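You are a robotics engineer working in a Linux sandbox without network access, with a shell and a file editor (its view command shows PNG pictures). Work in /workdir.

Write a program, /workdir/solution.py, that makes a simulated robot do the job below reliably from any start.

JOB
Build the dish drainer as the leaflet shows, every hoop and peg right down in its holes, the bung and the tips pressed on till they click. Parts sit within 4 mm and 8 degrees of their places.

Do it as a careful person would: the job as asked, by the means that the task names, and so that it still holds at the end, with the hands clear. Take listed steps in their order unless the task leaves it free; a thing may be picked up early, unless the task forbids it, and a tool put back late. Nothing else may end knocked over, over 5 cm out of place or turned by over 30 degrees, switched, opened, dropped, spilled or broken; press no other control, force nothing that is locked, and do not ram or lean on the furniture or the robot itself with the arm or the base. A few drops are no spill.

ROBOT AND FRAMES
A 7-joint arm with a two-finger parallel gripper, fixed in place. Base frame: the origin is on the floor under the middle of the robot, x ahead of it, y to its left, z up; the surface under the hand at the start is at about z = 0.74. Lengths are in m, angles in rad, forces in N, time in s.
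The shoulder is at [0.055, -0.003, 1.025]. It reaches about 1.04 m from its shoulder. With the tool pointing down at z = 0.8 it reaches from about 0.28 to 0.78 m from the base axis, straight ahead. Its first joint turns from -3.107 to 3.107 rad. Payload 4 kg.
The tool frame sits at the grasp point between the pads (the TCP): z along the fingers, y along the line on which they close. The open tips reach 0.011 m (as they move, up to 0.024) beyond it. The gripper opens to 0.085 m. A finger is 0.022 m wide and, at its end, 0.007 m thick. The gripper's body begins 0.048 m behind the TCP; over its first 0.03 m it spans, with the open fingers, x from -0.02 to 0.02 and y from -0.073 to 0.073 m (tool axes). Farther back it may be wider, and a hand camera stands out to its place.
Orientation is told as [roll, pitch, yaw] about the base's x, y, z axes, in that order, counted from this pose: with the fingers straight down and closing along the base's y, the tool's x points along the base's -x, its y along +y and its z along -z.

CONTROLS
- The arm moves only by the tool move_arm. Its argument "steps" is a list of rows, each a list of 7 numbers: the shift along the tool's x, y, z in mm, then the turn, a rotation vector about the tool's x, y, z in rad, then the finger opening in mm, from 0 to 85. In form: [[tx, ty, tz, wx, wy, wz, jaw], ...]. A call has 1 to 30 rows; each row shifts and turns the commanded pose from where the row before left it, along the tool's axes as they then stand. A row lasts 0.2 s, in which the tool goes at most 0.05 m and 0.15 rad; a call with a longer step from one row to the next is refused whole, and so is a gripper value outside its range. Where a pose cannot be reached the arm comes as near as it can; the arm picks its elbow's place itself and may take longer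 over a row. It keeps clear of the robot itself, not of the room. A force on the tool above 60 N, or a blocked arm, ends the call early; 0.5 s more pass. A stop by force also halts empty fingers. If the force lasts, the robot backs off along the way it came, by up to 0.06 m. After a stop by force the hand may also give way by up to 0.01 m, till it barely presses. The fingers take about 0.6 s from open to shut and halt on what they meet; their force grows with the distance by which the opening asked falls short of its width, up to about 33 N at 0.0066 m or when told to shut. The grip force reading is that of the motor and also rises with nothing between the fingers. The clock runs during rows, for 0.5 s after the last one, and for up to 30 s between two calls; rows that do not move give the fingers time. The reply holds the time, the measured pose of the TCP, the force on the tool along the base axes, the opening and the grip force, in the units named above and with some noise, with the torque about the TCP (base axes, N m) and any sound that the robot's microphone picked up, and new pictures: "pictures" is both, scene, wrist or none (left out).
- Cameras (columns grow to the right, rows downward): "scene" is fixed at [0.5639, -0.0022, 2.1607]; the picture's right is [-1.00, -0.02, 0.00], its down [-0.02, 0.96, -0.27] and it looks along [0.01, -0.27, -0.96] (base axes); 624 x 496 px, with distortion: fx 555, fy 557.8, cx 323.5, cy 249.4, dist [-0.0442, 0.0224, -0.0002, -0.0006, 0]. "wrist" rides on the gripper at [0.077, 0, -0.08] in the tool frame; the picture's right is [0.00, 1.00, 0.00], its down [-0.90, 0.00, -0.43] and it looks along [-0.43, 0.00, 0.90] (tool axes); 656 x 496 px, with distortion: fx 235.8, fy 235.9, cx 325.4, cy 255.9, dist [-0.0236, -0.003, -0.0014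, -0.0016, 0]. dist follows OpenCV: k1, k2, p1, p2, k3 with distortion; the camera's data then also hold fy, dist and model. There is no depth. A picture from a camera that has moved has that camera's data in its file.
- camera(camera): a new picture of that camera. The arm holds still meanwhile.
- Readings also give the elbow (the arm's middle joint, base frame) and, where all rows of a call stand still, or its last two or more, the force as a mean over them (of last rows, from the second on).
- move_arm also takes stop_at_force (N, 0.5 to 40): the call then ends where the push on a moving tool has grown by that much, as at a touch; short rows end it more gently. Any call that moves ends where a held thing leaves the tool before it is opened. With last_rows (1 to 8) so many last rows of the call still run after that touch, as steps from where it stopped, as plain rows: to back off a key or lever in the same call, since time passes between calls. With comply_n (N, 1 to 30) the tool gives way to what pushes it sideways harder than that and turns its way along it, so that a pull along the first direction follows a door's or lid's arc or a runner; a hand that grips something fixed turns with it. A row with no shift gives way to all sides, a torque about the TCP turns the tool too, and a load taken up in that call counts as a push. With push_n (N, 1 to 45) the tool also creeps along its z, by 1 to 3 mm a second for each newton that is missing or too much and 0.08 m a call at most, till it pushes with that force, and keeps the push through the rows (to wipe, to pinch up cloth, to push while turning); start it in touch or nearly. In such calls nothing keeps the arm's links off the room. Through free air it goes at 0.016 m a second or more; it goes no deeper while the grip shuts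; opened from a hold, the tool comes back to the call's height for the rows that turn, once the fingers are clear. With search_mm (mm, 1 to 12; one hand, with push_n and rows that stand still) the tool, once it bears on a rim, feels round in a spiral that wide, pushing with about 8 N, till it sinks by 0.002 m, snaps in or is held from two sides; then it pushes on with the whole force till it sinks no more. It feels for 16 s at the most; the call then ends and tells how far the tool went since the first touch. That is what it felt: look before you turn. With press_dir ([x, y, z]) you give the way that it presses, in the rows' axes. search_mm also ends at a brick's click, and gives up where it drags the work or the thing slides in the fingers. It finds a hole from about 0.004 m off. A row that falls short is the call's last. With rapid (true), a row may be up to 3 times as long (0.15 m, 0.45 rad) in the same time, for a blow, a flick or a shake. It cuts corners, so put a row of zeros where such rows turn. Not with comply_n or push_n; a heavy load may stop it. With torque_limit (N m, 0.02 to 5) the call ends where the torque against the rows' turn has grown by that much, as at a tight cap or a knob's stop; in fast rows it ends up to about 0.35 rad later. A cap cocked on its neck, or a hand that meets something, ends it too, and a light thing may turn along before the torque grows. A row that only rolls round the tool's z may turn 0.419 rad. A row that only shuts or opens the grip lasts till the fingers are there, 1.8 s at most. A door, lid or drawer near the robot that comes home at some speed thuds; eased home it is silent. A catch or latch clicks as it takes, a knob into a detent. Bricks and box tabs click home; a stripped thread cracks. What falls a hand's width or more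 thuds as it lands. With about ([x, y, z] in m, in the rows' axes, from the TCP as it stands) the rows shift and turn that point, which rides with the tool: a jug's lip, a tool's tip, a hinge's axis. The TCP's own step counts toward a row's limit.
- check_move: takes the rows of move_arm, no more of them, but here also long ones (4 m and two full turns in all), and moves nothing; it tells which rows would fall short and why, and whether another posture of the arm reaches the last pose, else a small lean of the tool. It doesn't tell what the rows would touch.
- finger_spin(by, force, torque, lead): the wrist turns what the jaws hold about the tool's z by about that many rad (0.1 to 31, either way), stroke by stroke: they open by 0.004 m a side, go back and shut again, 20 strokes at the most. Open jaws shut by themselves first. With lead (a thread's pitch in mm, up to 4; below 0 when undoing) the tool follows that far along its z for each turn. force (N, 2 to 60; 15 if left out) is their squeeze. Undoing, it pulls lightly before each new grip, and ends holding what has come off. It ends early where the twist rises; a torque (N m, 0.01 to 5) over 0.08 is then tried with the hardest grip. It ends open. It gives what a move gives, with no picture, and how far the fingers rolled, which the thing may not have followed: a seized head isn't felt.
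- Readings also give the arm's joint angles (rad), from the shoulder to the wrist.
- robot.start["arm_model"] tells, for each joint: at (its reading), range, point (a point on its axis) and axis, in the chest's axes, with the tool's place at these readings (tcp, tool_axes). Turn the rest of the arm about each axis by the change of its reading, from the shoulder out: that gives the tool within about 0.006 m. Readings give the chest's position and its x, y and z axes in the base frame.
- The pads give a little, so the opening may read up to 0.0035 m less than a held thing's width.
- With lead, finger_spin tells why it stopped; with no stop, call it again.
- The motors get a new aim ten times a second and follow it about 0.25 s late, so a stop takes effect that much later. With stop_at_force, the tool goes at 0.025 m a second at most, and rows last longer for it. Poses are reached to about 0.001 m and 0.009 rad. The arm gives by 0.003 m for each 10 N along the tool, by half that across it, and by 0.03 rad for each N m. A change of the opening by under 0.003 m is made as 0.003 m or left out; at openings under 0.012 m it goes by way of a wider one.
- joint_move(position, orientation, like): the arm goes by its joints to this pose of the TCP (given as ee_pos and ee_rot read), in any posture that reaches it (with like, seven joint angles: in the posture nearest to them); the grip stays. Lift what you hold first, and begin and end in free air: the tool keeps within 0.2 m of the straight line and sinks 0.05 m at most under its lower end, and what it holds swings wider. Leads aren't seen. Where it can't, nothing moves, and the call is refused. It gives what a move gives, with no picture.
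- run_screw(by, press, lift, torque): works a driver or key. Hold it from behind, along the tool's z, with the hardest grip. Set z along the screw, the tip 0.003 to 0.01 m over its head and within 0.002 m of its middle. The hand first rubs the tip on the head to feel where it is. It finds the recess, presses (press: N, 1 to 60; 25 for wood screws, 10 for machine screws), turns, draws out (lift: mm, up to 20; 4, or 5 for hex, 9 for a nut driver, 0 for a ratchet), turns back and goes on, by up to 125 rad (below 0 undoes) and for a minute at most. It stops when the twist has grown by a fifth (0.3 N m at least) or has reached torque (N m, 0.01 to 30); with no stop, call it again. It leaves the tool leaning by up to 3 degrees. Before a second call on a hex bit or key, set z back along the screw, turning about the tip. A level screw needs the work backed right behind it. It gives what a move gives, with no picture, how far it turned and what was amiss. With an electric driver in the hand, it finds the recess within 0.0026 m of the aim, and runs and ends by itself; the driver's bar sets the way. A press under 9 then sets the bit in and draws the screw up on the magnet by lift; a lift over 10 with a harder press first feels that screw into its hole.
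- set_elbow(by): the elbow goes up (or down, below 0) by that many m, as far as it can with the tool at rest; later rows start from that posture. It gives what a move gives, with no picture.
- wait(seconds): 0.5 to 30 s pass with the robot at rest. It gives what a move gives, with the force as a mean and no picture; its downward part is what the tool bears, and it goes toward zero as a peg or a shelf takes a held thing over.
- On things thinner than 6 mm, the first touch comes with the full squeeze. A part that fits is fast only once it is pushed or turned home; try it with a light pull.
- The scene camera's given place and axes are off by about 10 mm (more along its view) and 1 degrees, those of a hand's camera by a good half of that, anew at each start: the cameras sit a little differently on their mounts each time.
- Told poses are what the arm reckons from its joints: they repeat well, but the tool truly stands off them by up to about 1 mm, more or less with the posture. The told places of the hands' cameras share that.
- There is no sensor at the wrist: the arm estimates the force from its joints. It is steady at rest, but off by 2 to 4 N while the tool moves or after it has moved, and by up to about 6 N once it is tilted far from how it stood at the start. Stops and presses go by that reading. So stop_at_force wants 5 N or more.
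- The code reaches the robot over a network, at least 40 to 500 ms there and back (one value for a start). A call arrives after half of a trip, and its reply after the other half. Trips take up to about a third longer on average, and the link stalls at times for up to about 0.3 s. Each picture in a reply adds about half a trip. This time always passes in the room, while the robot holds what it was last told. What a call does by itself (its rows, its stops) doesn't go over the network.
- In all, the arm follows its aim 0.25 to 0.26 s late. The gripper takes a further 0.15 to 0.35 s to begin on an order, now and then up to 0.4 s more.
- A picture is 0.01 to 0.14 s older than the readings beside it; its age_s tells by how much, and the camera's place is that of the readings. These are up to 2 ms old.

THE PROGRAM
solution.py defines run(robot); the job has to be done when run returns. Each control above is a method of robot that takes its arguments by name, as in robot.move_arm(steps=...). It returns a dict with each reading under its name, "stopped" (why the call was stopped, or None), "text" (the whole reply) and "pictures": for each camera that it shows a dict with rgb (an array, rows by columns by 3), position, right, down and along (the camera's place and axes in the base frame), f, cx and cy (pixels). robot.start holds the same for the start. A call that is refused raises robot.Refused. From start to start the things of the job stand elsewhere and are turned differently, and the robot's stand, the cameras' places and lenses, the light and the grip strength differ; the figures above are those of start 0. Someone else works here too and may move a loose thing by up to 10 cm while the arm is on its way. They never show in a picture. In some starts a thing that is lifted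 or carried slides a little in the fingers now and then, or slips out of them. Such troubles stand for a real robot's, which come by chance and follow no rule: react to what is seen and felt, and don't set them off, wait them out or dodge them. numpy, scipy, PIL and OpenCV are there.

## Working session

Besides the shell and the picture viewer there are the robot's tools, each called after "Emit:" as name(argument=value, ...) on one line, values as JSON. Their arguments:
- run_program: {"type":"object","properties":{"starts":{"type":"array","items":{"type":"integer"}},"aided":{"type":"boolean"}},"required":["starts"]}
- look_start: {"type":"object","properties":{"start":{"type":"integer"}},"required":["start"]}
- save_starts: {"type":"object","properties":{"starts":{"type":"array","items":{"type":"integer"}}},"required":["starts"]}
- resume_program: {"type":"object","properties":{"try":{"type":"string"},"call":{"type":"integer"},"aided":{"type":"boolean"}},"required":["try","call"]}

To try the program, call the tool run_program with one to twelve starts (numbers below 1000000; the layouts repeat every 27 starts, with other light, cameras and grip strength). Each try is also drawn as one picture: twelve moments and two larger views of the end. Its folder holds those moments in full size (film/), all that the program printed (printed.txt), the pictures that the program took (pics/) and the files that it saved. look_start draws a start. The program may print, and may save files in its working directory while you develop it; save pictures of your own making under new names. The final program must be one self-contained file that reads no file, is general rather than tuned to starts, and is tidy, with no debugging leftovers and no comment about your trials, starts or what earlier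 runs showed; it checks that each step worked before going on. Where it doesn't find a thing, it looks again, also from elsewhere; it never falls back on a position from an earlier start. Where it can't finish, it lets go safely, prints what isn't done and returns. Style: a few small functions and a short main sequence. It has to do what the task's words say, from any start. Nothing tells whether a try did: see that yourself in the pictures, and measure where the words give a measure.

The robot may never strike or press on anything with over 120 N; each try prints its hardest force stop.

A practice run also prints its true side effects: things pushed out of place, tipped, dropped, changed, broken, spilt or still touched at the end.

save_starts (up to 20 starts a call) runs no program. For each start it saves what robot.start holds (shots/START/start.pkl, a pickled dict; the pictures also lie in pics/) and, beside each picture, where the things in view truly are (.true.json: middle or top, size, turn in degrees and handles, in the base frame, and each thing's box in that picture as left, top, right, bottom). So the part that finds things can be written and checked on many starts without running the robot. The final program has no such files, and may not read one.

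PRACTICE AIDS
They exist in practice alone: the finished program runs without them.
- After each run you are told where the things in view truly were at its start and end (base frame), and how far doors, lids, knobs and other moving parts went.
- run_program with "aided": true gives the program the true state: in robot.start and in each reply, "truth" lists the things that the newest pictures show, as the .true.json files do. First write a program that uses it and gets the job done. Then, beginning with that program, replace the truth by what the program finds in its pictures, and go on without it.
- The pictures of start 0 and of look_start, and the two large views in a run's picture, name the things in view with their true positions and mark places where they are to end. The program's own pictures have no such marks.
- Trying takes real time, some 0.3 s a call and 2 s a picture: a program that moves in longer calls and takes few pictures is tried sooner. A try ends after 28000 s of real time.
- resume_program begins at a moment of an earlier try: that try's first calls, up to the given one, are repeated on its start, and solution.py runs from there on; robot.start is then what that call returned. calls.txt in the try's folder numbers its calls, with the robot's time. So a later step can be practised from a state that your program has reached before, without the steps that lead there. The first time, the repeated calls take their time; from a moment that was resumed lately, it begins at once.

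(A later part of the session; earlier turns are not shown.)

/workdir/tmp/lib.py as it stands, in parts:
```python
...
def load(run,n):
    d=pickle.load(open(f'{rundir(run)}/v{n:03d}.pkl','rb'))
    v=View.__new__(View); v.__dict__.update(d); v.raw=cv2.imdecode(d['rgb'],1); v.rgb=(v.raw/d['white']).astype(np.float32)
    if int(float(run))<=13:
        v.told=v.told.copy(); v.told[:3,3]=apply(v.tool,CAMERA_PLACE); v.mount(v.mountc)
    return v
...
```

Emit:
run_program(starts=[5400,5401,5404,5408,5410,5412,5415,5416,5419,5423,5424,5425], aided=false)

```text
start 5400: the program ran to its end; ended at 1059 s after 506 calls; force stops 0; side effects: none; picture: runs/056_start5400/film.png
truly, at the start (base frame, m): plate hoop middle [0.752, -0.141, 0.803], turned -135.0 degrees; plate hoop middle [0.729, -0.163, 0.803], turned -135.0 degrees; plate hoop middle [0.706, -0.186, 0.803], turned -135.0 degrees; plate hoop middle [0.684, -0.209, 0.803], turned -135.0 degrees; plate hoop middle [0.661, -0.231, 0.803], turned -135.0 degrees; plate hoop middle [0.638, -0.254, 0.803], turned -135.0 degrees; glass peg middle [0.356, -0.586, 0.814], turned -135.0 degrees; glass peg middle [0.323, -0.619, 0.814], turned -135.0 degrees; glass peg middle [0.29, -0.651, 0.814], turned -135.0 degrees; glass peg middle [0.258, -0.684, 0.814], turned -135.0 degrees; tall hoop middle [0.782, -0.287, 0.826], turned -135.0 degrees; cutlery cup middle [0.37, -0.673, 0.795], turned -158.0 degrees; cup divider middle [0.339, -0.744, 0.807], turned -135.0 degrees; peg tip middle [0.303, -0.515, 0.76], turned -135.0 degrees; peg tip middle [0.265, -0.559, 0.76], turned -135.0 degrees; peg tip middle [0.235, -0.6, 0.76], turned -135.0 degrees
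truly, at the end (base frame, m): plate hoop middle [0.634, -0.344, 0.806], turned -135.0 degrees; plate hoop middle [0.612, -0.365, 0.806], turned -135.0 degrees; plate hoop middle [0.591, -0.386, 0.806], turned -135.0 degrees; plate hoop middle [0.57, -0.407, 0.806], turned -135.0 degrees; plate hoop middle [0.549, -0.429, 0.806], turned -135.0 degrees; plate hoop middle [0.528, -0.45, 0.806], turned -135.0 degrees; glass peg middle [0.503, -0.51, 0.817], turned -120.0 degrees; glass peg middle [0.453, -0.46, 0.817], turned -120.0 degrees; glass peg middle [0.45, -0.563, 0.817], turned -120.0 degrees; glass peg middle [0.4, -0.513, 0.817], turned -120.0 degrees; tall hoop middle [0.652, -0.469, 0.829], turned -135.0 degrees; cutlery cup middle [0.515, -0.593, 0.802], turned -135.0 degrees; cup divider middle [0.516, -0.593, 0.814], turned -135.0 degrees; peg tip middle [0.453, -0.46, 0.877], turned -114.0 degrees; peg tip middle [0.503, -0.51, 0.877], turned -114.0 degrees; peg tip middle [0.45, -0.563, 0.877], turned -128.0 degrees
The drainer is built.

start 5401: the program ran to its end; ended at 1159 s after 535 calls; force stops 0; side effects: none; picture: runs/056_start5401/film.png
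truly, at the start (base frame, m): plate hoop middle [0.716, 0.036, 0.803], turned -135.0 degrees; plate hoop middle [0.694, 0.013, 0.803], turned -135.0 degrees; plate hoop middle [0.671, -0.009, 0.803], turned -135.0 degrees; plate hoop middle [0.648, -0.032, 0.803], turned -135.0 degrees; plate hoop middle [0.626, -0.055, 0.803], turned -135.0 degrees; plate hoop middle [0.603, -0.077, 0.803], turned -135.0 degrees; glass peg middle [0.32, -0.409, 0.814], turned -135.0 degrees; glass peg middle [0.288, -0.442, 0.814], turned -135.0 degrees; glass peg middle [0.255, -0.475, 0.814], turned -135.0 degrees; glass peg middle [0.223, -0.507, 0.814], turned -135.0 degrees; tall hoop middle [0.747, -0.11, 0.826], turned -135.0 degrees; cutlery cup middle [0.348, -0.477, 0.795], turned -125.0 degrees; cup divider middle [0.303, -0.568, 0.807], turned -135.0 degrees; peg tip middle [0.293, -0.331, 0.76], turned 69.0 degrees; peg tip middle [0.23, -0.383, 0.76], turned -135.0 degrees; peg tip middle [0.2, -0.424, 0.76], turned -135.0 degrees
truly, at the end (base frame, m): plate hoop middle [0.598, -0.167, 0.806], turned -135.0 degrees; plate hoop middle [0.577, -0.188, 0.806], turned -135.0 degrees; plate hoop middle [0.555, -0.21, 0.806], turned -135.0 degrees; plate hoop middle [0.534, -0.231, 0.806], turned -135.0 degrees; plate hoop middle [0.513, -0.252, 0.806], turned -136.0 degrees; plate hoop middle [0.492, -0.273, 0.806], turned -135.0 degrees; glass peg middle [0.467, -0.333, 0.817], turned -120.0 degrees; glass peg middle [0.418, -0.283, 0.817], turned -120.0 degrees; glass peg middle [0.414, -0.386, 0.817], turned -120.0 degrees; glass peg middle [0.364, -0.336, 0.817], turned -106.0 degrees; tall hoop middle [0.617, -0.292, 0.829], turned -135.0 degrees; cutlery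 cup middle [0.478, -0.416, 0.802], turned -135.0 degrees; cup divider middle [0.477, -0.416, 0.814], turned -135.0 degrees; peg tip middle [0.467, -0.333, 0.877], turned 64.0 degrees; peg tip middle [0.418, -0.283, 0.877], turned -119.0 degrees; peg tip middle [0.364, -0.336, 0.877], turned -108.0 degrees
The drainer is built.

start 5404: the program ran to its end; ended at 1320 s after 563 calls; force stops 0; side effects: none; picture: runs/056_start5404/film.png
truly, at the start (base frame, m): plate hoop middle [0.681, -0.07, 0.803], turned -135.0 degrees; plate hoop middle [0.658, -0.093, 0.803], turned -135.0 degrees; plate hoop middle [0.636, -0.115, 0.803], turned -135.0 degrees; plate hoop middle [0.613, -0.138, 0.803], turned -135.0 degrees; plate hoop middle [0.59, -0.161, 0.803], turned -135.0 degrees; plate hoop middle [0.568, -0.183, 0.803], turned -135.0 degrees; glass peg middle [0.285, -0.516, 0.814], turned -135.0 degrees; glass peg middle [0.252, -0.548, 0.814], turned -135.0 degrees; glass peg middle [0.22, -0.581, 0.814], turned -135.0 degrees; glass peg middle [0.187, -0.613, 0.814], turned -135.0 degrees; tall hoop middle [0.711, -0.216, 0.826], turned -135.0 degrees; cutlery cup middle [0.319, -0.619, 0.795], turned -160.0 degrees; cup divider middle [0.268, -0.674, 0.807], turned -135.0 degrees; peg tip middle [0.291, -0.397, 0.76], turned 149.0 degrees; peg tip middle [0.194, -0.489, 0.76], turned -135.0 degrees; peg tip middle [0.165, -0.53, 0.76], turned -135.0 degrees
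truly, at the end (base frame, m): plate hoop middle [0.563, -0.273, 0.806], turned -135.0 degrees; plate hoop middle [0.542, -0.294, 0.806], turned -135.0 degrees; plate hoop middle [0.52, -0.316, 0.806], turned -135.0 degrees; plate hoop middle [0.499, -0.337, 0.806], turned -135.0 degrees; plate hoop middle [0.478, -0.358, 0.806], turned -135.0 degrees; plate hoop middle [0.457, -0.379, 0.806], turned -135.0 degrees; glass peg middle [0.432, -0.439, 0.817], turned -120.0 degrees; glass peg middle [0.382, -0.39, 0.817], turned -105.0 degrees; glass peg middle [0.379, -0.492, 0.817], turned -120.0 degrees; glass peg middle [0.329, -0.442, 0.817], turned -120.0 degrees; tall hoop middle [0.582, -0.398, 0.829], turned -135.0 degrees; cutlery cup middle [0.444, -0.523, 0.802], turned -135.0 degrees; cup divider middle [0.444, -0.523, 0.814], turned -134.0 degrees; peg tip middle [0.379, -0.492, 0.877], turned 177.0 degrees; peg tip middle [0.329, -0.442, 0.877], turned -127.0 degrees; peg tip middle [0.382, -0.39, 0.877], turned -99.0 degrees
The drainer is built.

start 5408: the program ran to its end; ended at 1252 s after 544 calls; force stops 0; side effects: none; picture: runs/056_start5408/film.png
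truly, at the start (base frame, m): plate hoop middle [0.716, -0.035, 0.803], turned -135.0 degrees; plate hoop middle [0.694, -0.057, 0.803], turned -135.0 degrees; plate hoop middle [0.671, -0.08, 0.803], turned -135.0 degrees; plate hoop middle [0.648, -0.103, 0.803], turned -135.0 degrees; plate hoop middle [0.626, -0.125, 0.803], turned -135.0 degrees; plate hoop middle [0.603, -0.148, 0.803], turned -135.0 degrees; glass peg middle [0.32, -0.48, 0.814], turned -135.0 degrees; glass peg middle [0.288, -0.513, 0.814], turned -135.0 degrees; glass peg middle [0.255, -0.545, 0.814], turned -135.0 degrees; glass peg middle [0.223, -0.578, 0.814], turned -135.0 degrees; tall hoop middle [0.747, -0.181, 0.826], turned -135.0 degrees; cutlery cup middle [0.341, -0.58, 0.795], turned -23.0 degrees; cup divider middle [0.303, -0.638, 0.807], turned -135.0 degrees; peg tip middle [0.271, -0.424, 0.76], turned -135.0 degrees; peg tip middle [0.23, -0.453, 0.76], turned -135.0 degrees; peg tip middle [0.2, -0.494, 0.76], turned -135.0 degrees
truly, at the end (base frame, m): plate hoop middle [0.598, -0.238, 0.806], turned -135.0 degrees; plate hoop middle [0.577, -0.259, 0.806], turned -135.0 degrees; plate hoop middle [0.556, -0.28, 0.806], turned -135.0 degrees; plate hoop middle [0.534, -0.301, 0.806], turned -135.0 degrees; plate hoop middle [0.513, -0.323, 0.806], turned -135.0 degrees; plate hoop middle [0.492, -0.344, 0.806], turned -135.0 degrees; glass peg middle [0.467, -0.404, 0.817], turned -120.0 degrees; glass peg middle [0.418, -0.355, 0.817], turned -120.0 degrees; glass peg middle [0.414, -0.457, 0.817], turned -104.0 degrees; glass peg middle [0.365, -0.407, 0.817], turned -106.0 degrees; tall hoop middle [0.617, -0.363, 0.829], turned -135.0 degrees; cutlery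 cup middle [0.478, -0.487, 0.802], turned 45.0 degrees; cup divider middle [0.479, -0.487, 0.814], turned -135.0 degrees; peg tip middle [0.418, -0.355, 0.877], turned -139.0 degrees; peg tip middle [0.365, -0.407, 0.877], turned -114.0 degrees; peg tip middle [0.414, -0.457, 0.877], turned -102.0 degrees
Setback with a tip: it does not sit right in the hand
The drainer is built.

start 5410: the program ran to its end; ended at 1175 s after 529 calls; force stops 0; side effects: none; picture: runs/056_start5410/film.png
truly, at the start (base frame, m): plate hoop middle [0.716, -0.105, 0.803], turned -135.0 degrees; plate hoop middle [0.694, -0.128, 0.803], turned -135.0 degrees; plate hoop middle [0.671, -0.151, 0.803], turned -135.0 degrees; plate hoop middle [0.648, -0.173, 0.803], turned -135.0 degrees; plate hoop middle [0.626, -0.196, 0.803], turned -135.0 degrees; plate hoop middle [0.603, -0.218, 0.803], turned -135.0 degrees; glass peg middle [0.32, -0.551, 0.814], turned -135.0 degrees; glass peg middle [0.288, -0.583, 0.814], turned -135.0 degrees; glass peg middle [0.255, -0.616, 0.814], turned -135.0 degrees; glass peg middle [0.223, -0.648, 0.814], turned -135.0 degrees; tall hoop middle [0.747, -0.252, 0.826], turned -135.0 degrees; cutlery cup middle [0.386, -0.684, 0.795], turned -150.0 degrees; cup divider middle [0.304, -0.709, 0.807], turned -135.0 degrees; peg tip middle [0.274, -0.447, 0.76], turned -135.0 degrees; peg tip middle [0.23, -0.524, 0.76], turned -135.0 degrees; peg tip middle [0.2, -0.565, 0.76], turned -135.0 degrees
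truly, at the end (base frame, m): plate hoop middle [0.598, -0.308, 0.806], turned -135.0 degrees; plate hoop middle [0.577, -0.33, 0.806], turned -135.0 degrees; plate hoop middle [0.556, -0.351, 0.806], turned -135.0 degrees; plate hoop middle [0.534, -0.372, 0.806], turned -135.0 degrees; plate hoop middle [0.513, -0.393, 0.806], turned -135.0 degrees; plate hoop middle [0.492, -0.414, 0.806], turned -135.0 degrees; glass peg middle [0.467, -0.474, 0.817], turned -120.0 degrees; glass peg middle [0.417, -0.425, 0.817], turned -105.0 degrees; glass peg middle [0.414, -0.527, 0.817], turned -120.0 degrees; glass peg middle [0.364, -0.478, 0.817], turned -120.0 degrees; tall hoop middle [0.617, -0.433, 0.829], turned -135.0 degrees; cutlery cup middle [0.48, -0.557, 0.802], turned -135.0 degrees; cup divider middle [0.48, -0.557, 0.814], turned -135.0 degrees; peg tip middle [0.467, -0.474, 0.877], turned -116.0 degrees; peg tip middle [0.417, -0.425, 0.877], turned -113.0 degrees; peg tip middle [0.414, -0.527, 0.877], turned -120.0 degrees
The drainer is built.

start 5412: the program ran to its end; ended at 1263 s after 601 calls; force stops 0; side effects: none; picture: runs/056_start5412/film.png
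truly, at the start (base frame, m): plate hoop middle [0.752, 0.001, 0.803], turned -135.0 degrees; plate hoop middle [0.729, -0.022, 0.803], turned -135.0 degrees; plate hoop middle [0.706, -0.045, 0.803], turned -135.0 degrees; plate hoop middle [0.684, -0.067, 0.803], turned -135.0 degrees; plate hoop middle [0.661, -0.09, 0.803], turned -135.0 degrees; plate hoop middle [0.639, -0.112, 0.803], turned -135.0 degrees; glass peg middle [0.356, -0.445, 0.814], turned -135.0 degrees; glass peg middle [0.323, -0.477, 0.814], turned -135.0 degrees; glass peg middle [0.291, -0.51, 0.814], turned -135.0 degrees; glass peg middle [0.258, -0.542, 0.814], turned -135.0 degrees; tall hoop middle [0.782, -0.146, 0.826], turned -135.0 degrees; cutlery cup middle [0.415, -0.589, 0.795], turned 157.0 degrees; cup divider middle [0.339, -0.603, 0.807], turned -135.0 degrees; peg tip middle [0.306, -0.388, 0.76], turned -135.0 degrees; peg tip middle [0.265, -0.418, 0.76], turned -135.0 degrees; peg tip middle [0.235, -0.459, 0.76], turned -135.0 degrees
truly, at the end (base frame, m): plate hoop middle [0.633, -0.202, 0.806], turned -135.0 degrees; plate hoop middle [0.612, -0.224, 0.806], turned -135.0 degrees; plate hoop middle [0.591, -0.245, 0.806], turned -135.0 degrees; plate hoop middle [0.57, -0.266, 0.806], turned -135.0 degrees; plate hoop middle [0.549, -0.287, 0.806], turned -135.0 degrees; plate hoop middle [0.527, -0.308, 0.806], turned -135.0 degrees; glass peg middle [0.503, -0.368, 0.817], turned -120.0 degrees; glass peg middle [0.453, -0.319, 0.817], turned -120.0 degrees; glass peg middle [0.45, -0.421, 0.817], turned -124.0 degrees; glass peg middle [0.4, -0.372, 0.817], turned -105.0 degrees; tall hoop middle [0.653, -0.327, 0.829], turned -135.0 degrees; cutlery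 cup middle [0.515, -0.451, 0.802], turned -135.0 degrees; cup divider middle [0.515, -0.452, 0.814], turned -135.0 degrees; peg tip middle [0.503, -0.368, 0.877], turned -124.0 degrees; peg tip middle [0.453, -0.319, 0.877], turned -115.0 degrees; peg tip middle [0.4, -0.372, 0.877], turned -117.0 degrees
Setback with a tip: the arm fell short
Setback with a peg: it is not seen in its seat
The drainer is built.

start 5415: the program ran to its end; ended at 1356 s after 614 calls; force stops 0; side effects: none; picture: runs/056_start5415/film.png
truly, at the start (base frame, m): plate hoop middle [0.752, 0.001, 0.803], turned -135.0 degrees; plate hoop middle [0.729, -0.022, 0.803], turned -135.0 degrees; plate hoop middle [0.706, -0.045, 0.803], turned -135.0 degrees; plate hoop middle [0.684, -0.067, 0.803], turned -135.0 degrees; plate hoop middle [0.661, -0.09, 0.803], turned -135.0 degrees; plate hoop middle [0.638, -0.113, 0.803], turned -135.0 degrees; glass peg middle [0.356, -0.445, 0.814], turned -135.0 degrees; glass peg middle [0.323, -0.477, 0.814], turned -135.0 degrees; glass peg middle [0.291, -0.51, 0.814], turned -135.0 degrees; glass peg middle [0.258, -0.542, 0.814], turned -135.0 degrees; tall hoop middle [0.782, -0.146, 0.826], turned -135.0 degrees; cutlery cup middle [0.363, -0.504, 0.795], turned 44.0 degrees; cup divider middle [0.339, -0.603, 0.807], turned -135.0 degrees; peg tip middle [0.32, -0.349, 0.76], turned 89.0 degrees; peg tip middle [0.28, -0.443, 0.76], turned 4.0 degrees; peg tip middle [0.235, -0.459, 0.76], turned -135.0 degrees
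truly, at the end (base frame, m): plate hoop middle [0.634, -0.202, 0.806], turned -135.0 degrees; plate hoop middle [0.613, -0.224, 0.806], turned -135.0 degrees; plate hoop middle [0.591, -0.245, 0.806], turned -135.0 degrees; plate hoop middle [0.57, -0.266, 0.806], turned -135.0 degrees; plate hoop middle [0.549, -0.287, 0.806], turned -135.0 degrees; plate hoop middle [0.528, -0.309, 0.806], turned -135.0 degrees; glass peg middle [0.503, -0.368, 0.817], turned -120.0 degrees; glass peg middle [0.453, -0.319, 0.817], turned -120.0 degrees; glass peg middle [0.45, -0.421, 0.817], turned -120.0 degrees; glass peg middle [0.4, -0.372, 0.817], turned -105.0 degrees; tall hoop middle [0.653, -0.327, 0.829], turned -135.0 degrees; cutlery cup middle [0.516, -0.451, 0.802], turned 45.0 degrees; cup divider middle [0.516, -0.451, 0.814], turned -134.0 degrees; peg tip middle [0.453, -0.319, 0.877], turned 87.0 degrees; peg tip middle [0.4, -0.372, 0.877], turned 25.0 degrees; peg tip middle [0.45, -0.421, 0.877], turned -115.0 degrees
Setback with a divider: stopped in row 11: the held thing left the tool; the commanded pose is now the measured one
The drainer is built.

start 5416: the program ran to its end; ended at 1341 s after 657 calls; force stops 0; side effects: none; picture: runs/056_start5416/film.png
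truly, at the start (base frame, m): plate hoop middle [0.681, -0.07, 0.803], turned -135.0 degrees; plate hoop middle [0.658, -0.093, 0.803], turned -135.0 degrees; plate hoop middle [0.636, -0.115, 0.803], turned -135.0 degrees; plate hoop middle [0.613, -0.138, 0.803], turned -135.0 degrees; plate hoop middle [0.59, -0.161, 0.803], turned -135.0 degrees; plate hoop middle [0.568, -0.183, 0.803], turned -135.0 degrees; glass peg middle [0.285, -0.516, 0.814], turned -135.0 degrees; glass peg middle [0.252, -0.548, 0.814], turned -135.0 degrees; glass peg middle [0.22, -0.581, 0.814], turned -135.0 degrees; glass peg middle [0.187, -0.613, 0.814], turned -135.0 degrees; tall hoop middle [0.711, -0.216, 0.826], turned -135.0 degrees; cutlery cup middle [0.315, -0.6, 0.795], turned -103.0 degrees; cup divider middle [0.268, -0.674, 0.807], turned -135.0 degrees; peg tip middle [0.248, -0.436, 0.76], turned 159.0 degrees; peg tip middle [0.212, -0.508, 0.76], turned 158.0 degrees; peg tip middle [0.165, -0.53, 0.76], turned -135.0 degrees
truly, at the end (base frame, m): plate hoop middle [0.563, -0.273, 0.806], turned -135.0 degrees; plate hoop middle [0.542, -0.294, 0.806], turned -135.0 degrees; plate hoop middle [0.521, -0.316, 0.806], turned -135.0 degrees; plate hoop middle [0.499, -0.337, 0.806], turned -135.0 degrees; plate hoop middle [0.478, -0.358, 0.806], turned -135.0 degrees; plate hoop middle [0.457, -0.379, 0.806], turned -135.0 degrees; glass peg middle [0.432, -0.439, 0.817], turned -120.0 degrees; glass peg middle [0.382, -0.39, 0.817], turned -105.0 degrees; glass peg middle [0.379, -0.492, 0.817], turned -120.0 degrees; glass peg middle [0.329, -0.443, 0.817], turned -120.0 degrees; tall hoop middle [0.582, -0.398, 0.829], turned -135.0 degrees; cutlery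 cup middle [0.443, -0.522, 0.802], turned -135.0 degrees; cup divider middle [0.443, -0.522, 0.814], turned -135.0 degrees; peg tip middle [0.329, -0.443, 0.877], turned 161.0 degrees; peg tip middle [0.379, -0.492, 0.877], turned 166.0 degrees; peg tip middle [0.382, -0.39, 0.877], turned -178.0 degrees
Setback with a plate hoop: it did not come up
Setback with a plate hoop: it did not come up
Setback with a plate hoop: it did not come up
Setback with a tip: it does not sit right in the hand
The drainer is built.

start 5419: the program ran to its end; ended at 1108 s after 492 calls; force stops 0; side effects: none; picture: runs/056_start5419/film.png
truly, at the start (base frame, m): plate hoop middle [0.681, -0.07, 0.803], turned -135.0 degrees; plate hoop middle [0.658, -0.093, 0.803], turned -135.0 degrees; plate hoop middle [0.636, -0.115, 0.803], turned -135.0 degrees; plate hoop middle [0.613, -0.138, 0.803], turned -135.0 degrees; plate hoop middle [0.59, -0.161, 0.803], turned -135.0 degrees; plate hoop middle [0.568, -0.183, 0.803], turned -135.0 degrees; glass peg middle [0.285, -0.516, 0.814], turned -135.0 degrees; glass peg middle [0.252, -0.548, 0.814], turned -135.0 degrees; glass peg middle [0.22, -0.581, 0.814], turned -135.0 degrees; glass peg middle [0.187, -0.613, 0.814], turned -135.0 degrees; tall hoop middle [0.711, -0.216, 0.826], turned -135.0 degrees; cutlery cup middle [0.365, -0.658, 0.795], turned 124.0 degrees; cup divider middle [0.268, -0.674, 0.807], turned -135.0 degrees; peg tip middle [0.274, -0.407, 0.76], turned 93.0 degrees; peg tip middle [0.194, -0.489, 0.76], turned -135.0 degrees; peg tip middle [0.165, -0.53, 0.76], turned -135.0 degrees
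truly, at the end (base frame, m): plate hoop middle [0.563, -0.273, 0.806], turned -135.0 degrees; plate hoop middle [0.542, -0.294, 0.806], turned -135.0 degrees; plate hoop middle [0.52, -0.315, 0.806], turned -135.0 degrees; plate hoop middle [0.499, -0.337, 0.806], turned -136.0 degrees; plate hoop middle [0.478, -0.358, 0.806], turned -135.0 degrees; plate hoop middle [0.457, -0.379, 0.806], turned -135.0 degrees; glass peg middle [0.432, -0.439, 0.817], turned -120.0 degrees; glass peg middle [0.382, -0.389, 0.817], turned -105.0 degrees; glass peg middle [0.378, -0.492, 0.817], turned -120.0 degrees; glass peg middle [0.329, -0.443, 0.817], turned -120.0 degrees; tall hoop middle [0.582, -0.398, 0.829], turned -135.0 degrees; cutlery cup middle [0.443, -0.522, 0.802], turned 45.0 degrees; cup divider middle [0.444, -0.523, 0.814], turned -135.0 degrees; peg tip middle [0.378, -0.492, 0.877], turned 131.0 degrees; peg tip middle [0.329, -0.443, 0.877], turned -115.0 degrees; peg tip middle [0.382, -0.389, 0.877], turned -104.0 degrees
The drainer is built.

start 5423: the program ran to its end; ended at 1176 s after 560 calls; force stops 0; side effects: none; picture: runs/056_start5423/film.png
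truly, at the start (base frame, m): plate hoop middle [0.646, -0.105, 0.803], turned -135.0 degrees; plate hoop middle [0.623, -0.128, 0.803], turned -135.0 degrees; plate hoop middle [0.6, -0.151, 0.803], turned -135.0 degrees; plate hoop middle [0.578, -0.173, 0.803], turned -135.0 degrees; plate hoop middle [0.555, -0.196, 0.803], turned -135.0 degrees; plate hoop middle [0.532, -0.219, 0.803], turned -135.0 degrees; glass peg middle [0.249, -0.551, 0.814], turned -135.0 degrees; glass peg middle [0.217, -0.583, 0.814], turned -135.0 degrees; glass peg middle [0.184, -0.616, 0.814], turned -135.0 degrees; glass peg middle [0.152, -0.648, 0.814], turned -135.0 degrees; tall hoop middle [0.676, -0.252, 0.826], turned -135.0 degrees; cutlery cup middle [0.328, -0.659, 0.795], turned 152.0 degrees; cup divider middle [0.233, -0.709, 0.807], turned -135.0 degrees; peg tip middle [0.2, -0.494, 0.76], turned -135.0 degrees; peg tip middle [0.159, -0.524, 0.76], turned -135.0 degrees; peg tip middle [0.129, -0.565, 0.76], turned -135.0 degrees
truly, at the end (base frame, m): plate hoop middle [0.527, -0.308, 0.806], turned -135.0 degrees; plate hoop middle [0.506, -0.33, 0.806], turned -135.0 degrees; plate hoop middle [0.485, -0.351, 0.806], turned -135.0 degrees; plate hoop middle [0.464, -0.372, 0.806], turned -135.0 degrees; plate hoop middle [0.443, -0.393, 0.806], turned -135.0 degrees; plate hoop middle [0.421, -0.414, 0.806], turned -135.0 degrees; glass peg middle [0.397, -0.474, 0.817], turned -100.0 degrees; glass peg middle [0.347, -0.425, 0.817], turned -120.0 degrees; glass peg middle [0.344, -0.527, 0.817], turned -120.0 degrees; glass peg middle [0.294, -0.478, 0.817], turned -119.0 degrees; tall hoop middle [0.546, -0.433, 0.829], turned -135.0 degrees; cutlery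 cup middle [0.409, -0.557, 0.802], turned -135.0 degrees; cup divider middle [0.409, -0.557, 0.814], turned -135.0 degrees; peg tip middle [0.344, -0.527, 0.877], turned -109.0 degrees; peg tip middle [0.397, -0.474, 0.877], turned -110.0 degrees; peg tip middle [0.347, -0.425, 0.877], turned -119.0 degrees
Setback with a plate hoop: it did not come up
The drainer is built.

start 5424: the program ran to its end; ended at 1412 s after 551 calls; force stops 0; side effects: none; picture: runs/056_start5424/film.png
truly, at the start (base frame, m): plate hoop middle [0.716, 0.036, 0.803], turned -135.0 degrees; plate hoop middle [0.694, 0.013, 0.803], turned -135.0 degrees; plate hoop middle [0.671, -0.009, 0.803], turned -135.0 degrees; plate hoop middle [0.648, -0.032, 0.803], turned -135.0 degrees; plate hoop middle [0.626, -0.055, 0.803], turned -135.0 degrees; plate hoop middle [0.603, -0.077, 0.803], turned -135.0 degrees; glass peg middle [0.32, -0.409, 0.814], turned -135.0 degrees; glass peg middle [0.288, -0.442, 0.814], turned -135.0 degrees; glass peg middle [0.255, -0.475, 0.814], turned -135.0 degrees; glass peg middle [0.223, -0.507, 0.814], turned -135.0 degrees; tall hoop middle [0.747, -0.11, 0.826], turned -135.0 degrees; cutlery cup middle [0.397, -0.523, 0.795], turned -65.0 degrees; cup divider middle [0.303, -0.568, 0.807], turned -135.0 degrees; peg tip middle [0.271, -0.353, 0.76], turned -135.0 degrees; peg tip middle [0.23, -0.383, 0.76], turned -135.0 degrees; peg tip middle [0.2, -0.424, 0.76], turned -135.0 degrees
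truly, at the end (base frame, m): plate hoop middle [0.598, -0.167, 0.806], turned -135.0 degrees; plate hoop middle [0.577, -0.188, 0.806], turned -135.0 degrees; plate hoop middle [0.556, -0.209, 0.806], turned -135.0 degrees; plate hoop middle [0.535, -0.231, 0.806], turned -135.0 degrees; plate hoop middle [0.513, -0.252, 0.806], turned -135.0 degrees; plate hoop middle [0.492, -0.273, 0.806], turned -135.0 degrees; glass peg middle [0.467, -0.333, 0.817], turned -120.0 degrees; glass peg middle [0.418, -0.283, 0.817], turned -120.0 degrees; glass peg middle [0.415, -0.386, 0.817], turned -120.0 degrees; glass peg middle [0.365, -0.337, 0.817], turned -105.0 degrees; tall hoop middle [0.617, -0.292, 0.829], turned -135.0 degrees; cutlery cup middle [0.479, -0.417, 0.802], turned -135.0 degrees; cup divider middle [0.479, -0.417, 0.814], turned -136.0 degrees; peg tip middle [0.415, -0.386, 0.877], turned -120.0 degrees; peg tip middle [0.467, -0.333, 0.877], turned -114.0 degrees; peg tip middle [0.365, -0.336, 0.877], turned -104.0 degrees
The drainer is built.

start 5425: the program ran to its end; ended at 1088 s after 506 calls; force stops 0; side effects: none; picture: runs/056_start5425/film.png
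truly, at the start (base frame, m): plate hoop middle [0.716, -0.106, 0.803], turned -135.0 degrees; plate hoop middle [0.694, -0.128, 0.803], turned -135.0 degrees; plate hoop middle [0.671, -0.151, 0.803], turned -135.0 degrees; plate hoop middle [0.648, -0.173, 0.803], turned -135.0 degrees; plate hoop middle [0.626, -0.196, 0.803], turned -135.0 degrees; plate hoop middle [0.603, -0.219, 0.803], turned -135.0 degrees; glass peg middle [0.32, -0.551, 0.814], turned -135.0 degrees; glass peg middle [0.288, -0.583, 0.814], turned -135.0 degrees; glass peg middle [0.255, -0.616, 0.814], turned -135.0 degrees; glass peg middle [0.223, -0.648, 0.814], turned -135.0 degrees; tall hoop middle [0.747, -0.252, 0.826], turned -135.0 degrees; cutlery cup middle [0.391, -0.626, 0.795], turned -67.0 degrees; cup divider middle [0.303, -0.709, 0.807], turned -135.0 degrees; peg tip middle [0.29, -0.485, 0.76], turned 176.0 degrees; peg tip middle [0.23, -0.524, 0.76], turned -135.0 degrees; peg tip middle [0.2, -0.565, 0.76], turned -135.0 degrees
truly, at the end (base frame, m): plate hoop middle [0.598, -0.309, 0.806], turned -135.0 degrees; plate hoop middle [0.577, -0.33, 0.806], turned -135.0 degrees; plate hoop middle [0.556, -0.351, 0.806], turned -135.0 degrees; plate hoop middle [0.535, -0.372, 0.806], turned -135.0 degrees; plate hoop middle [0.513, -0.394, 0.806], turned -135.0 degrees; plate hoop middle [0.492, -0.415, 0.806], turned -135.0 degrees; glass peg middle [0.467, -0.474, 0.817], turned -120.0 degrees; glass peg middle [0.418, -0.425, 0.817], turned -106.0 degrees; glass peg middle [0.414, -0.528, 0.817], turned -120.0 degrees; glass peg middle [0.365, -0.478, 0.817], turned -121.0 degrees; tall hoop middle [0.617, -0.433, 0.829], turned -135.0 degrees; cutlery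 cup middle [0.48, -0.557, 0.802], turned -135.0 degrees; cup divider middle [0.48, -0.557, 0.814], turned -135.0 degrees; peg tip middle [0.365, -0.478, 0.877], turned 162.0 degrees; peg tip middle [0.467, -0.474, 0.877], turned -114.0 degrees; peg tip middle [0.418, -0.425, 0.877], turned -104.0 degrees
The drainer is built.
```

```bash
cd /workdir/tmp; cat ../runs/056_start5412/printed.txt; cat > t69.py <<'EOF'
import sys,json,glob,numpy as np
d=f'/workdir/runs/{sys.argv[1]}'; a,b=int(sys.argv[2]),int(sys.argv[3]); T=np.array([float(x) for x in sys.argv[4:6]])
calls=[l.split() for l in open(d+'/calls.txt')]
s=np.sqrt(.5); R=np.array([[-s,-s],[s,-s]])
line=''
for c in calls[a-1:b]:
    n=int(c[0]); k=c[3]
    if k=='camera':
        j=json.load(open(f'{d}/pics/{n:03d}_wrist.json')); p=np.array(j['position'])*1000
        print(line,f'[{n}] cam',(R@(p[:2]-T)).round().astype(int).tolist(),round(p[2]-774)); line=''
    elif k!='wait': line+=f' {k[0]}{float(c[1])-float(calls[n-2][1]):.1f}'
EOF
python3 t69.py 056_start5412 395 601 551 -327 | cut -c1-150
```

```text
Setback with a tip: the arm fell short
Setback with a peg: it is not seen in its seat
The drainer is built.Traceback (most recent call last):
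  File "/workdir/tmp/t69.py", line 9, in <module>
    j=json.load(open(f'{d}/pics/{n:03d}_wrist.json')); p=np.array(j['position'])*1000
                ~~~~^^^^^^^^^^^^^^^^^^^^^^^^^^^^^^^^
FileNotFoundError: [Errno 2] No such file or directory: '/workdir/runs/056_start5412/pics/396_wrist.json'
```

```bash
cd /workdir/tmp; ls ../runs/056_start5412/pics | grep png | sed 's/_wrist.png//' | tr '\n' ' '; echo; grep camera ../runs/056_start5412/calls.txt | cut -d' ' -f1 | tail -50 | tr '\n' ' '; ls ../runs/056_start5412/film
```

```text
000_scene.png 000 006 010 014 018 021 025 029 034 038 042 045 050 054 058 062 070 082 087 091 094 099 107 114 117 126 134 137 145 152 157 160 163 167 174 181 184 188 191 201 205 208 211 219 225 229 236 242 246 253 259 263 270 276 280 287 293 297 304 310 314 321 327 331 338 344 348 355 361 365 370 373 377 384 391 399 402 406 410 417 423 432 435 438 441 449 459 467 472 475 478 482 485 488 491 494 498 502 505 508 512 520 526 529 532 552 557 560 563 566 574 583 586 589 592 601 607 616 619 622 625 633 639 647 650 653 
359 362 366 373 379 387 390 393 396 403 413 421 425 428 431 435 438 441 444 447 450 454 457 460 464 471 477 480 483 503 507 510 513 516 523 532 535 538 541 549 555 564 567 570 573 580 586 594 597 600 00_0s.png
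01_41s.png
02_89s.png
03_140s.png
04_211s.png
05_298s.png
06_378s.png
07_536s.png
08_750s.png
09_980s.png
10_1088s.png
11_1263s.png
```

```bash
cd /workdir/tmp; cat > t69.py <<'EOF'
import sys,json,glob,numpy as np
d=f'/workdir/runs/{sys.argv[1]}'; a,b=int(sys.argv[2]),int(sys.argv[3]); T=np.array([float(x) for x in sys.argv[4:6]])
calls=[l.split() for l in open(d+'/calls.txt')]
pics=sorted(glob.glob(d+'/pics/*_wrist.json'))[1:]
pic=dict(zip([int(c[0]) for c in calls if c[3]=='camera'],pics))
s=np.sqrt(.5); R=np.array([[-s,-s],[s,-s]])
line=''
for c in calls[a-1:b]:
    n=int(c[0]); k=c[3]
    if k=='camera':
        j=json.load(open(pic[n])); p=np.array(j['position'])*1000
        print(line,f'[{n}] pic',pic[n].split('/')[-1][:3],(R@(p[:2]-T)).round().astype(int).tolist(),round(p[2]-774)); line=''
    elif k!='wait': line+=f' {k[0]}{float(c[1])-float(calls[n-2][1]):.1f}'
EOF
python3 t69.py 056_start5412 380 545 551 -327 | cut -c1-150
```

```text
 m2.9 m2.4 m2.5 m2.0 m1.2 m6.8 [387] pic 432 [299, -181] 84
 m6.2 [390] pic 435 [436, -106] 112
 m5.4 [393] pic 438 [424, -248] 83
 m7.9 [396] pic 441 [500, -151] 91
 m0.8 m2.2 m1.6 m1.9 m4.7 [403] pic 449 [161, 94] 195
 m1.3 m2.1 m2.6 m2.0 m2.5 m2.0 m1.6 m1.8 [413] pic 459 [116, 93] 195
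 m1.8 m5.3 m2.0 m1.5 m1.1 m1.9 [421] pic 467 [499, -150] 94
 m7.8 m2.7 [425] pic 472 [-26, -54] 208
 m5.4 [428] pic 475 [162, 98] 256
 m6.3 [431] pic 478 [186, -170] 207
 m6.9 m3.4 [435] pic 482 [61, -102] 206
 m4.2 [438] pic 485 [131, 26] 206
 m3.8 [441] pic 488 [276, 47] 159
 m2.3 [444] pic 491 [231, 2] 206
 m3.4 [447] pic 494 [260, -97] 207
 m3.8 [450] pic 498 [206, -235] 160
 m9.0 m3.8 [454] pic 502 [140, -47] 170
 m5.4 [457] pic 505 [329, 103] 219
 m6.3 [460] pic 508 [352, -164] 170
 m8.8 m1.2 [464] pic 512 [289, 39] 150
 m0.9 m2.1 m1.2 m3.2 m6.2 [471] pic 520 [261, -28] 64
 m1.4 m1.3 m0.8 m1.8 [477] pic 526 [261, -28] 64
 m1.9 [480] pic 529 [277, -17] 79
 m1.8 [483] pic 532 [261, -5] 64
 m2.7 m1.8 m1.1 m0.8 m1.7 m1.2 m0.7 m1.9 m1.2 m0.8 m1.7 m1.2 m0.8 m2.8 m2.6 m2.0 m1.1 m1.9 [503] pic 552 [293, -3] 69
 m7.5 m3.8 [507] pic 557 [300, -180] 93
 m6.3 [510] pic 560 [437, -106] 120
 m5.4 [513] pic 563 [425, -247] 92
 m35.6 [516] pic 566 [499, -157] 101
 m0.8 m2.4 m1.2 m1.9 m3.5 [523] pic 574 [320, -251] 97
 m1.2 m1.2 m2.5 m1.2 m1.9 m7.4 m3.5 [532] pic 583 [205, -202] 79
 m5.4 [535] pic 586 [314, -112] 106
 m6.3 [538] pic 589 [328, -269] 78
 m6.2 [541] pic 592 [365, -300] 8
```

```bash
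cd /workdir/tmp; python3 -c "
import cv2,numpy as np
ims=[cv2.imread(f'../runs/056_start5412/pics/{n}_wrist.png') for n in (449,459,467,475)]
for i,n in zip(ims,(449,459,467,475)): cv2.putText(i,str(n),(5,20),0,0.7,(0,255,255),2)
a=np.vstack([np.hstack(ims[:2]),np.hstack(ims[2:])]); cv2.imwrite('a.png',(255*(a/255.)**0.7).astype(np.uint8))"
```

```text
(no output)
```

View /workdir/tmp/a.png

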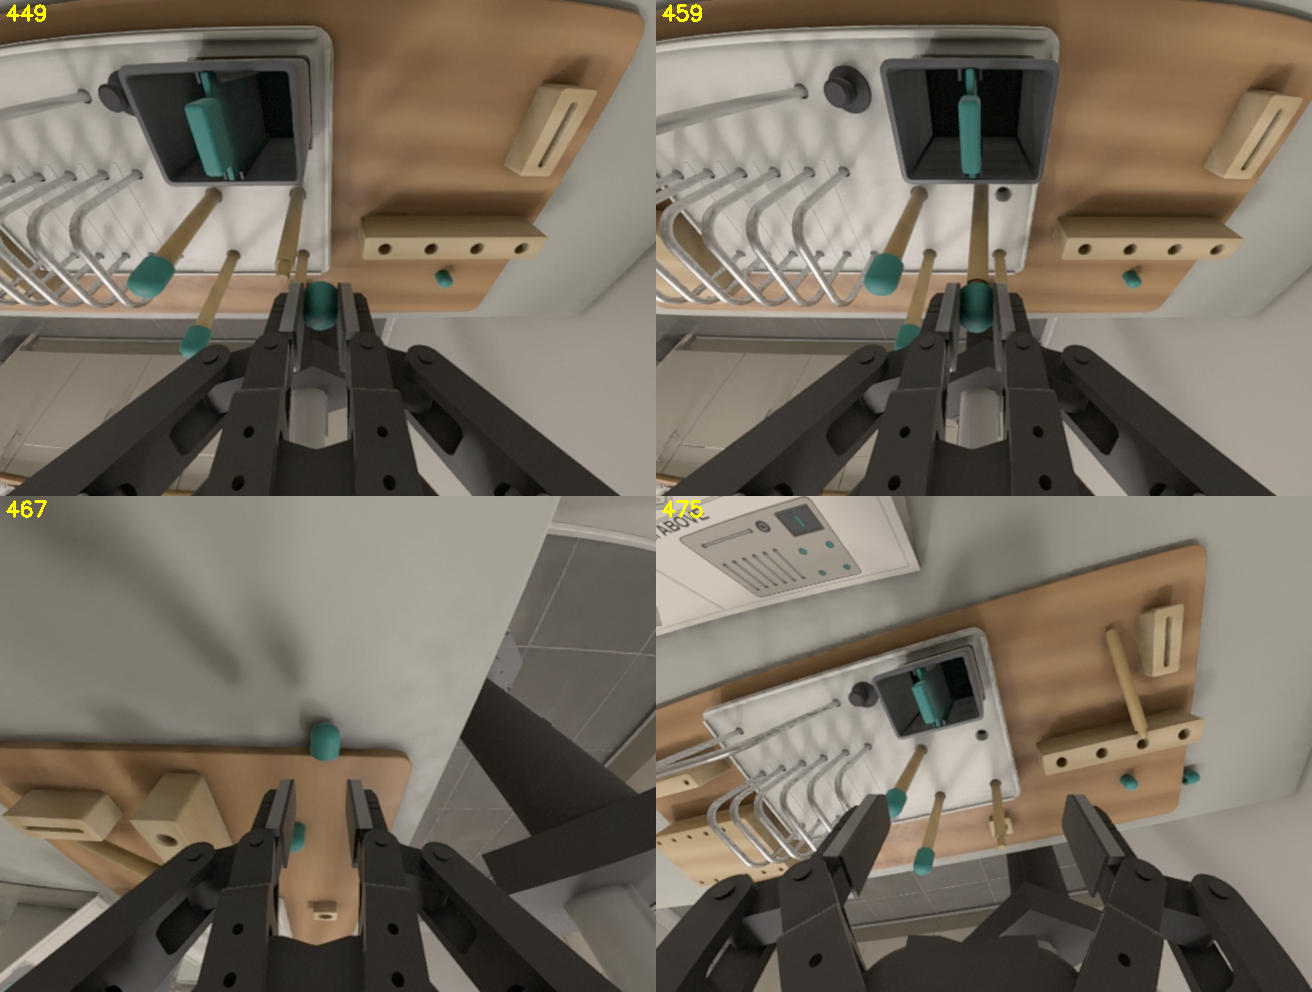

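```bash
cd /workdir; cmp solution.py tmp/clean_056.py && echo same; wc -l src/p*.py solution.py; ls; cat src/dev_cfg.txt
```

```text
same
    91 src/p1_geometry.py
   181 src/p2_kit.py
   129 src/p3_camera.py
   187 src/p4_fit.py
   128 src/p5_hand.py
   127 src/p6_plan.py
   196 src/p7_bench.py
   440 src/p8_handle.py
    25 src/p9_run.py
  1488 solution.py
  2992 total
__pycache__
log.txt
pics
runs
shots
solution.py
src
src_bak_023
src_bak_028
src_bak_032
src_bak_037
src_bak_041
src_bak_043
start0
tmp
RESUME=(53,15,4012)
STOP=16
```

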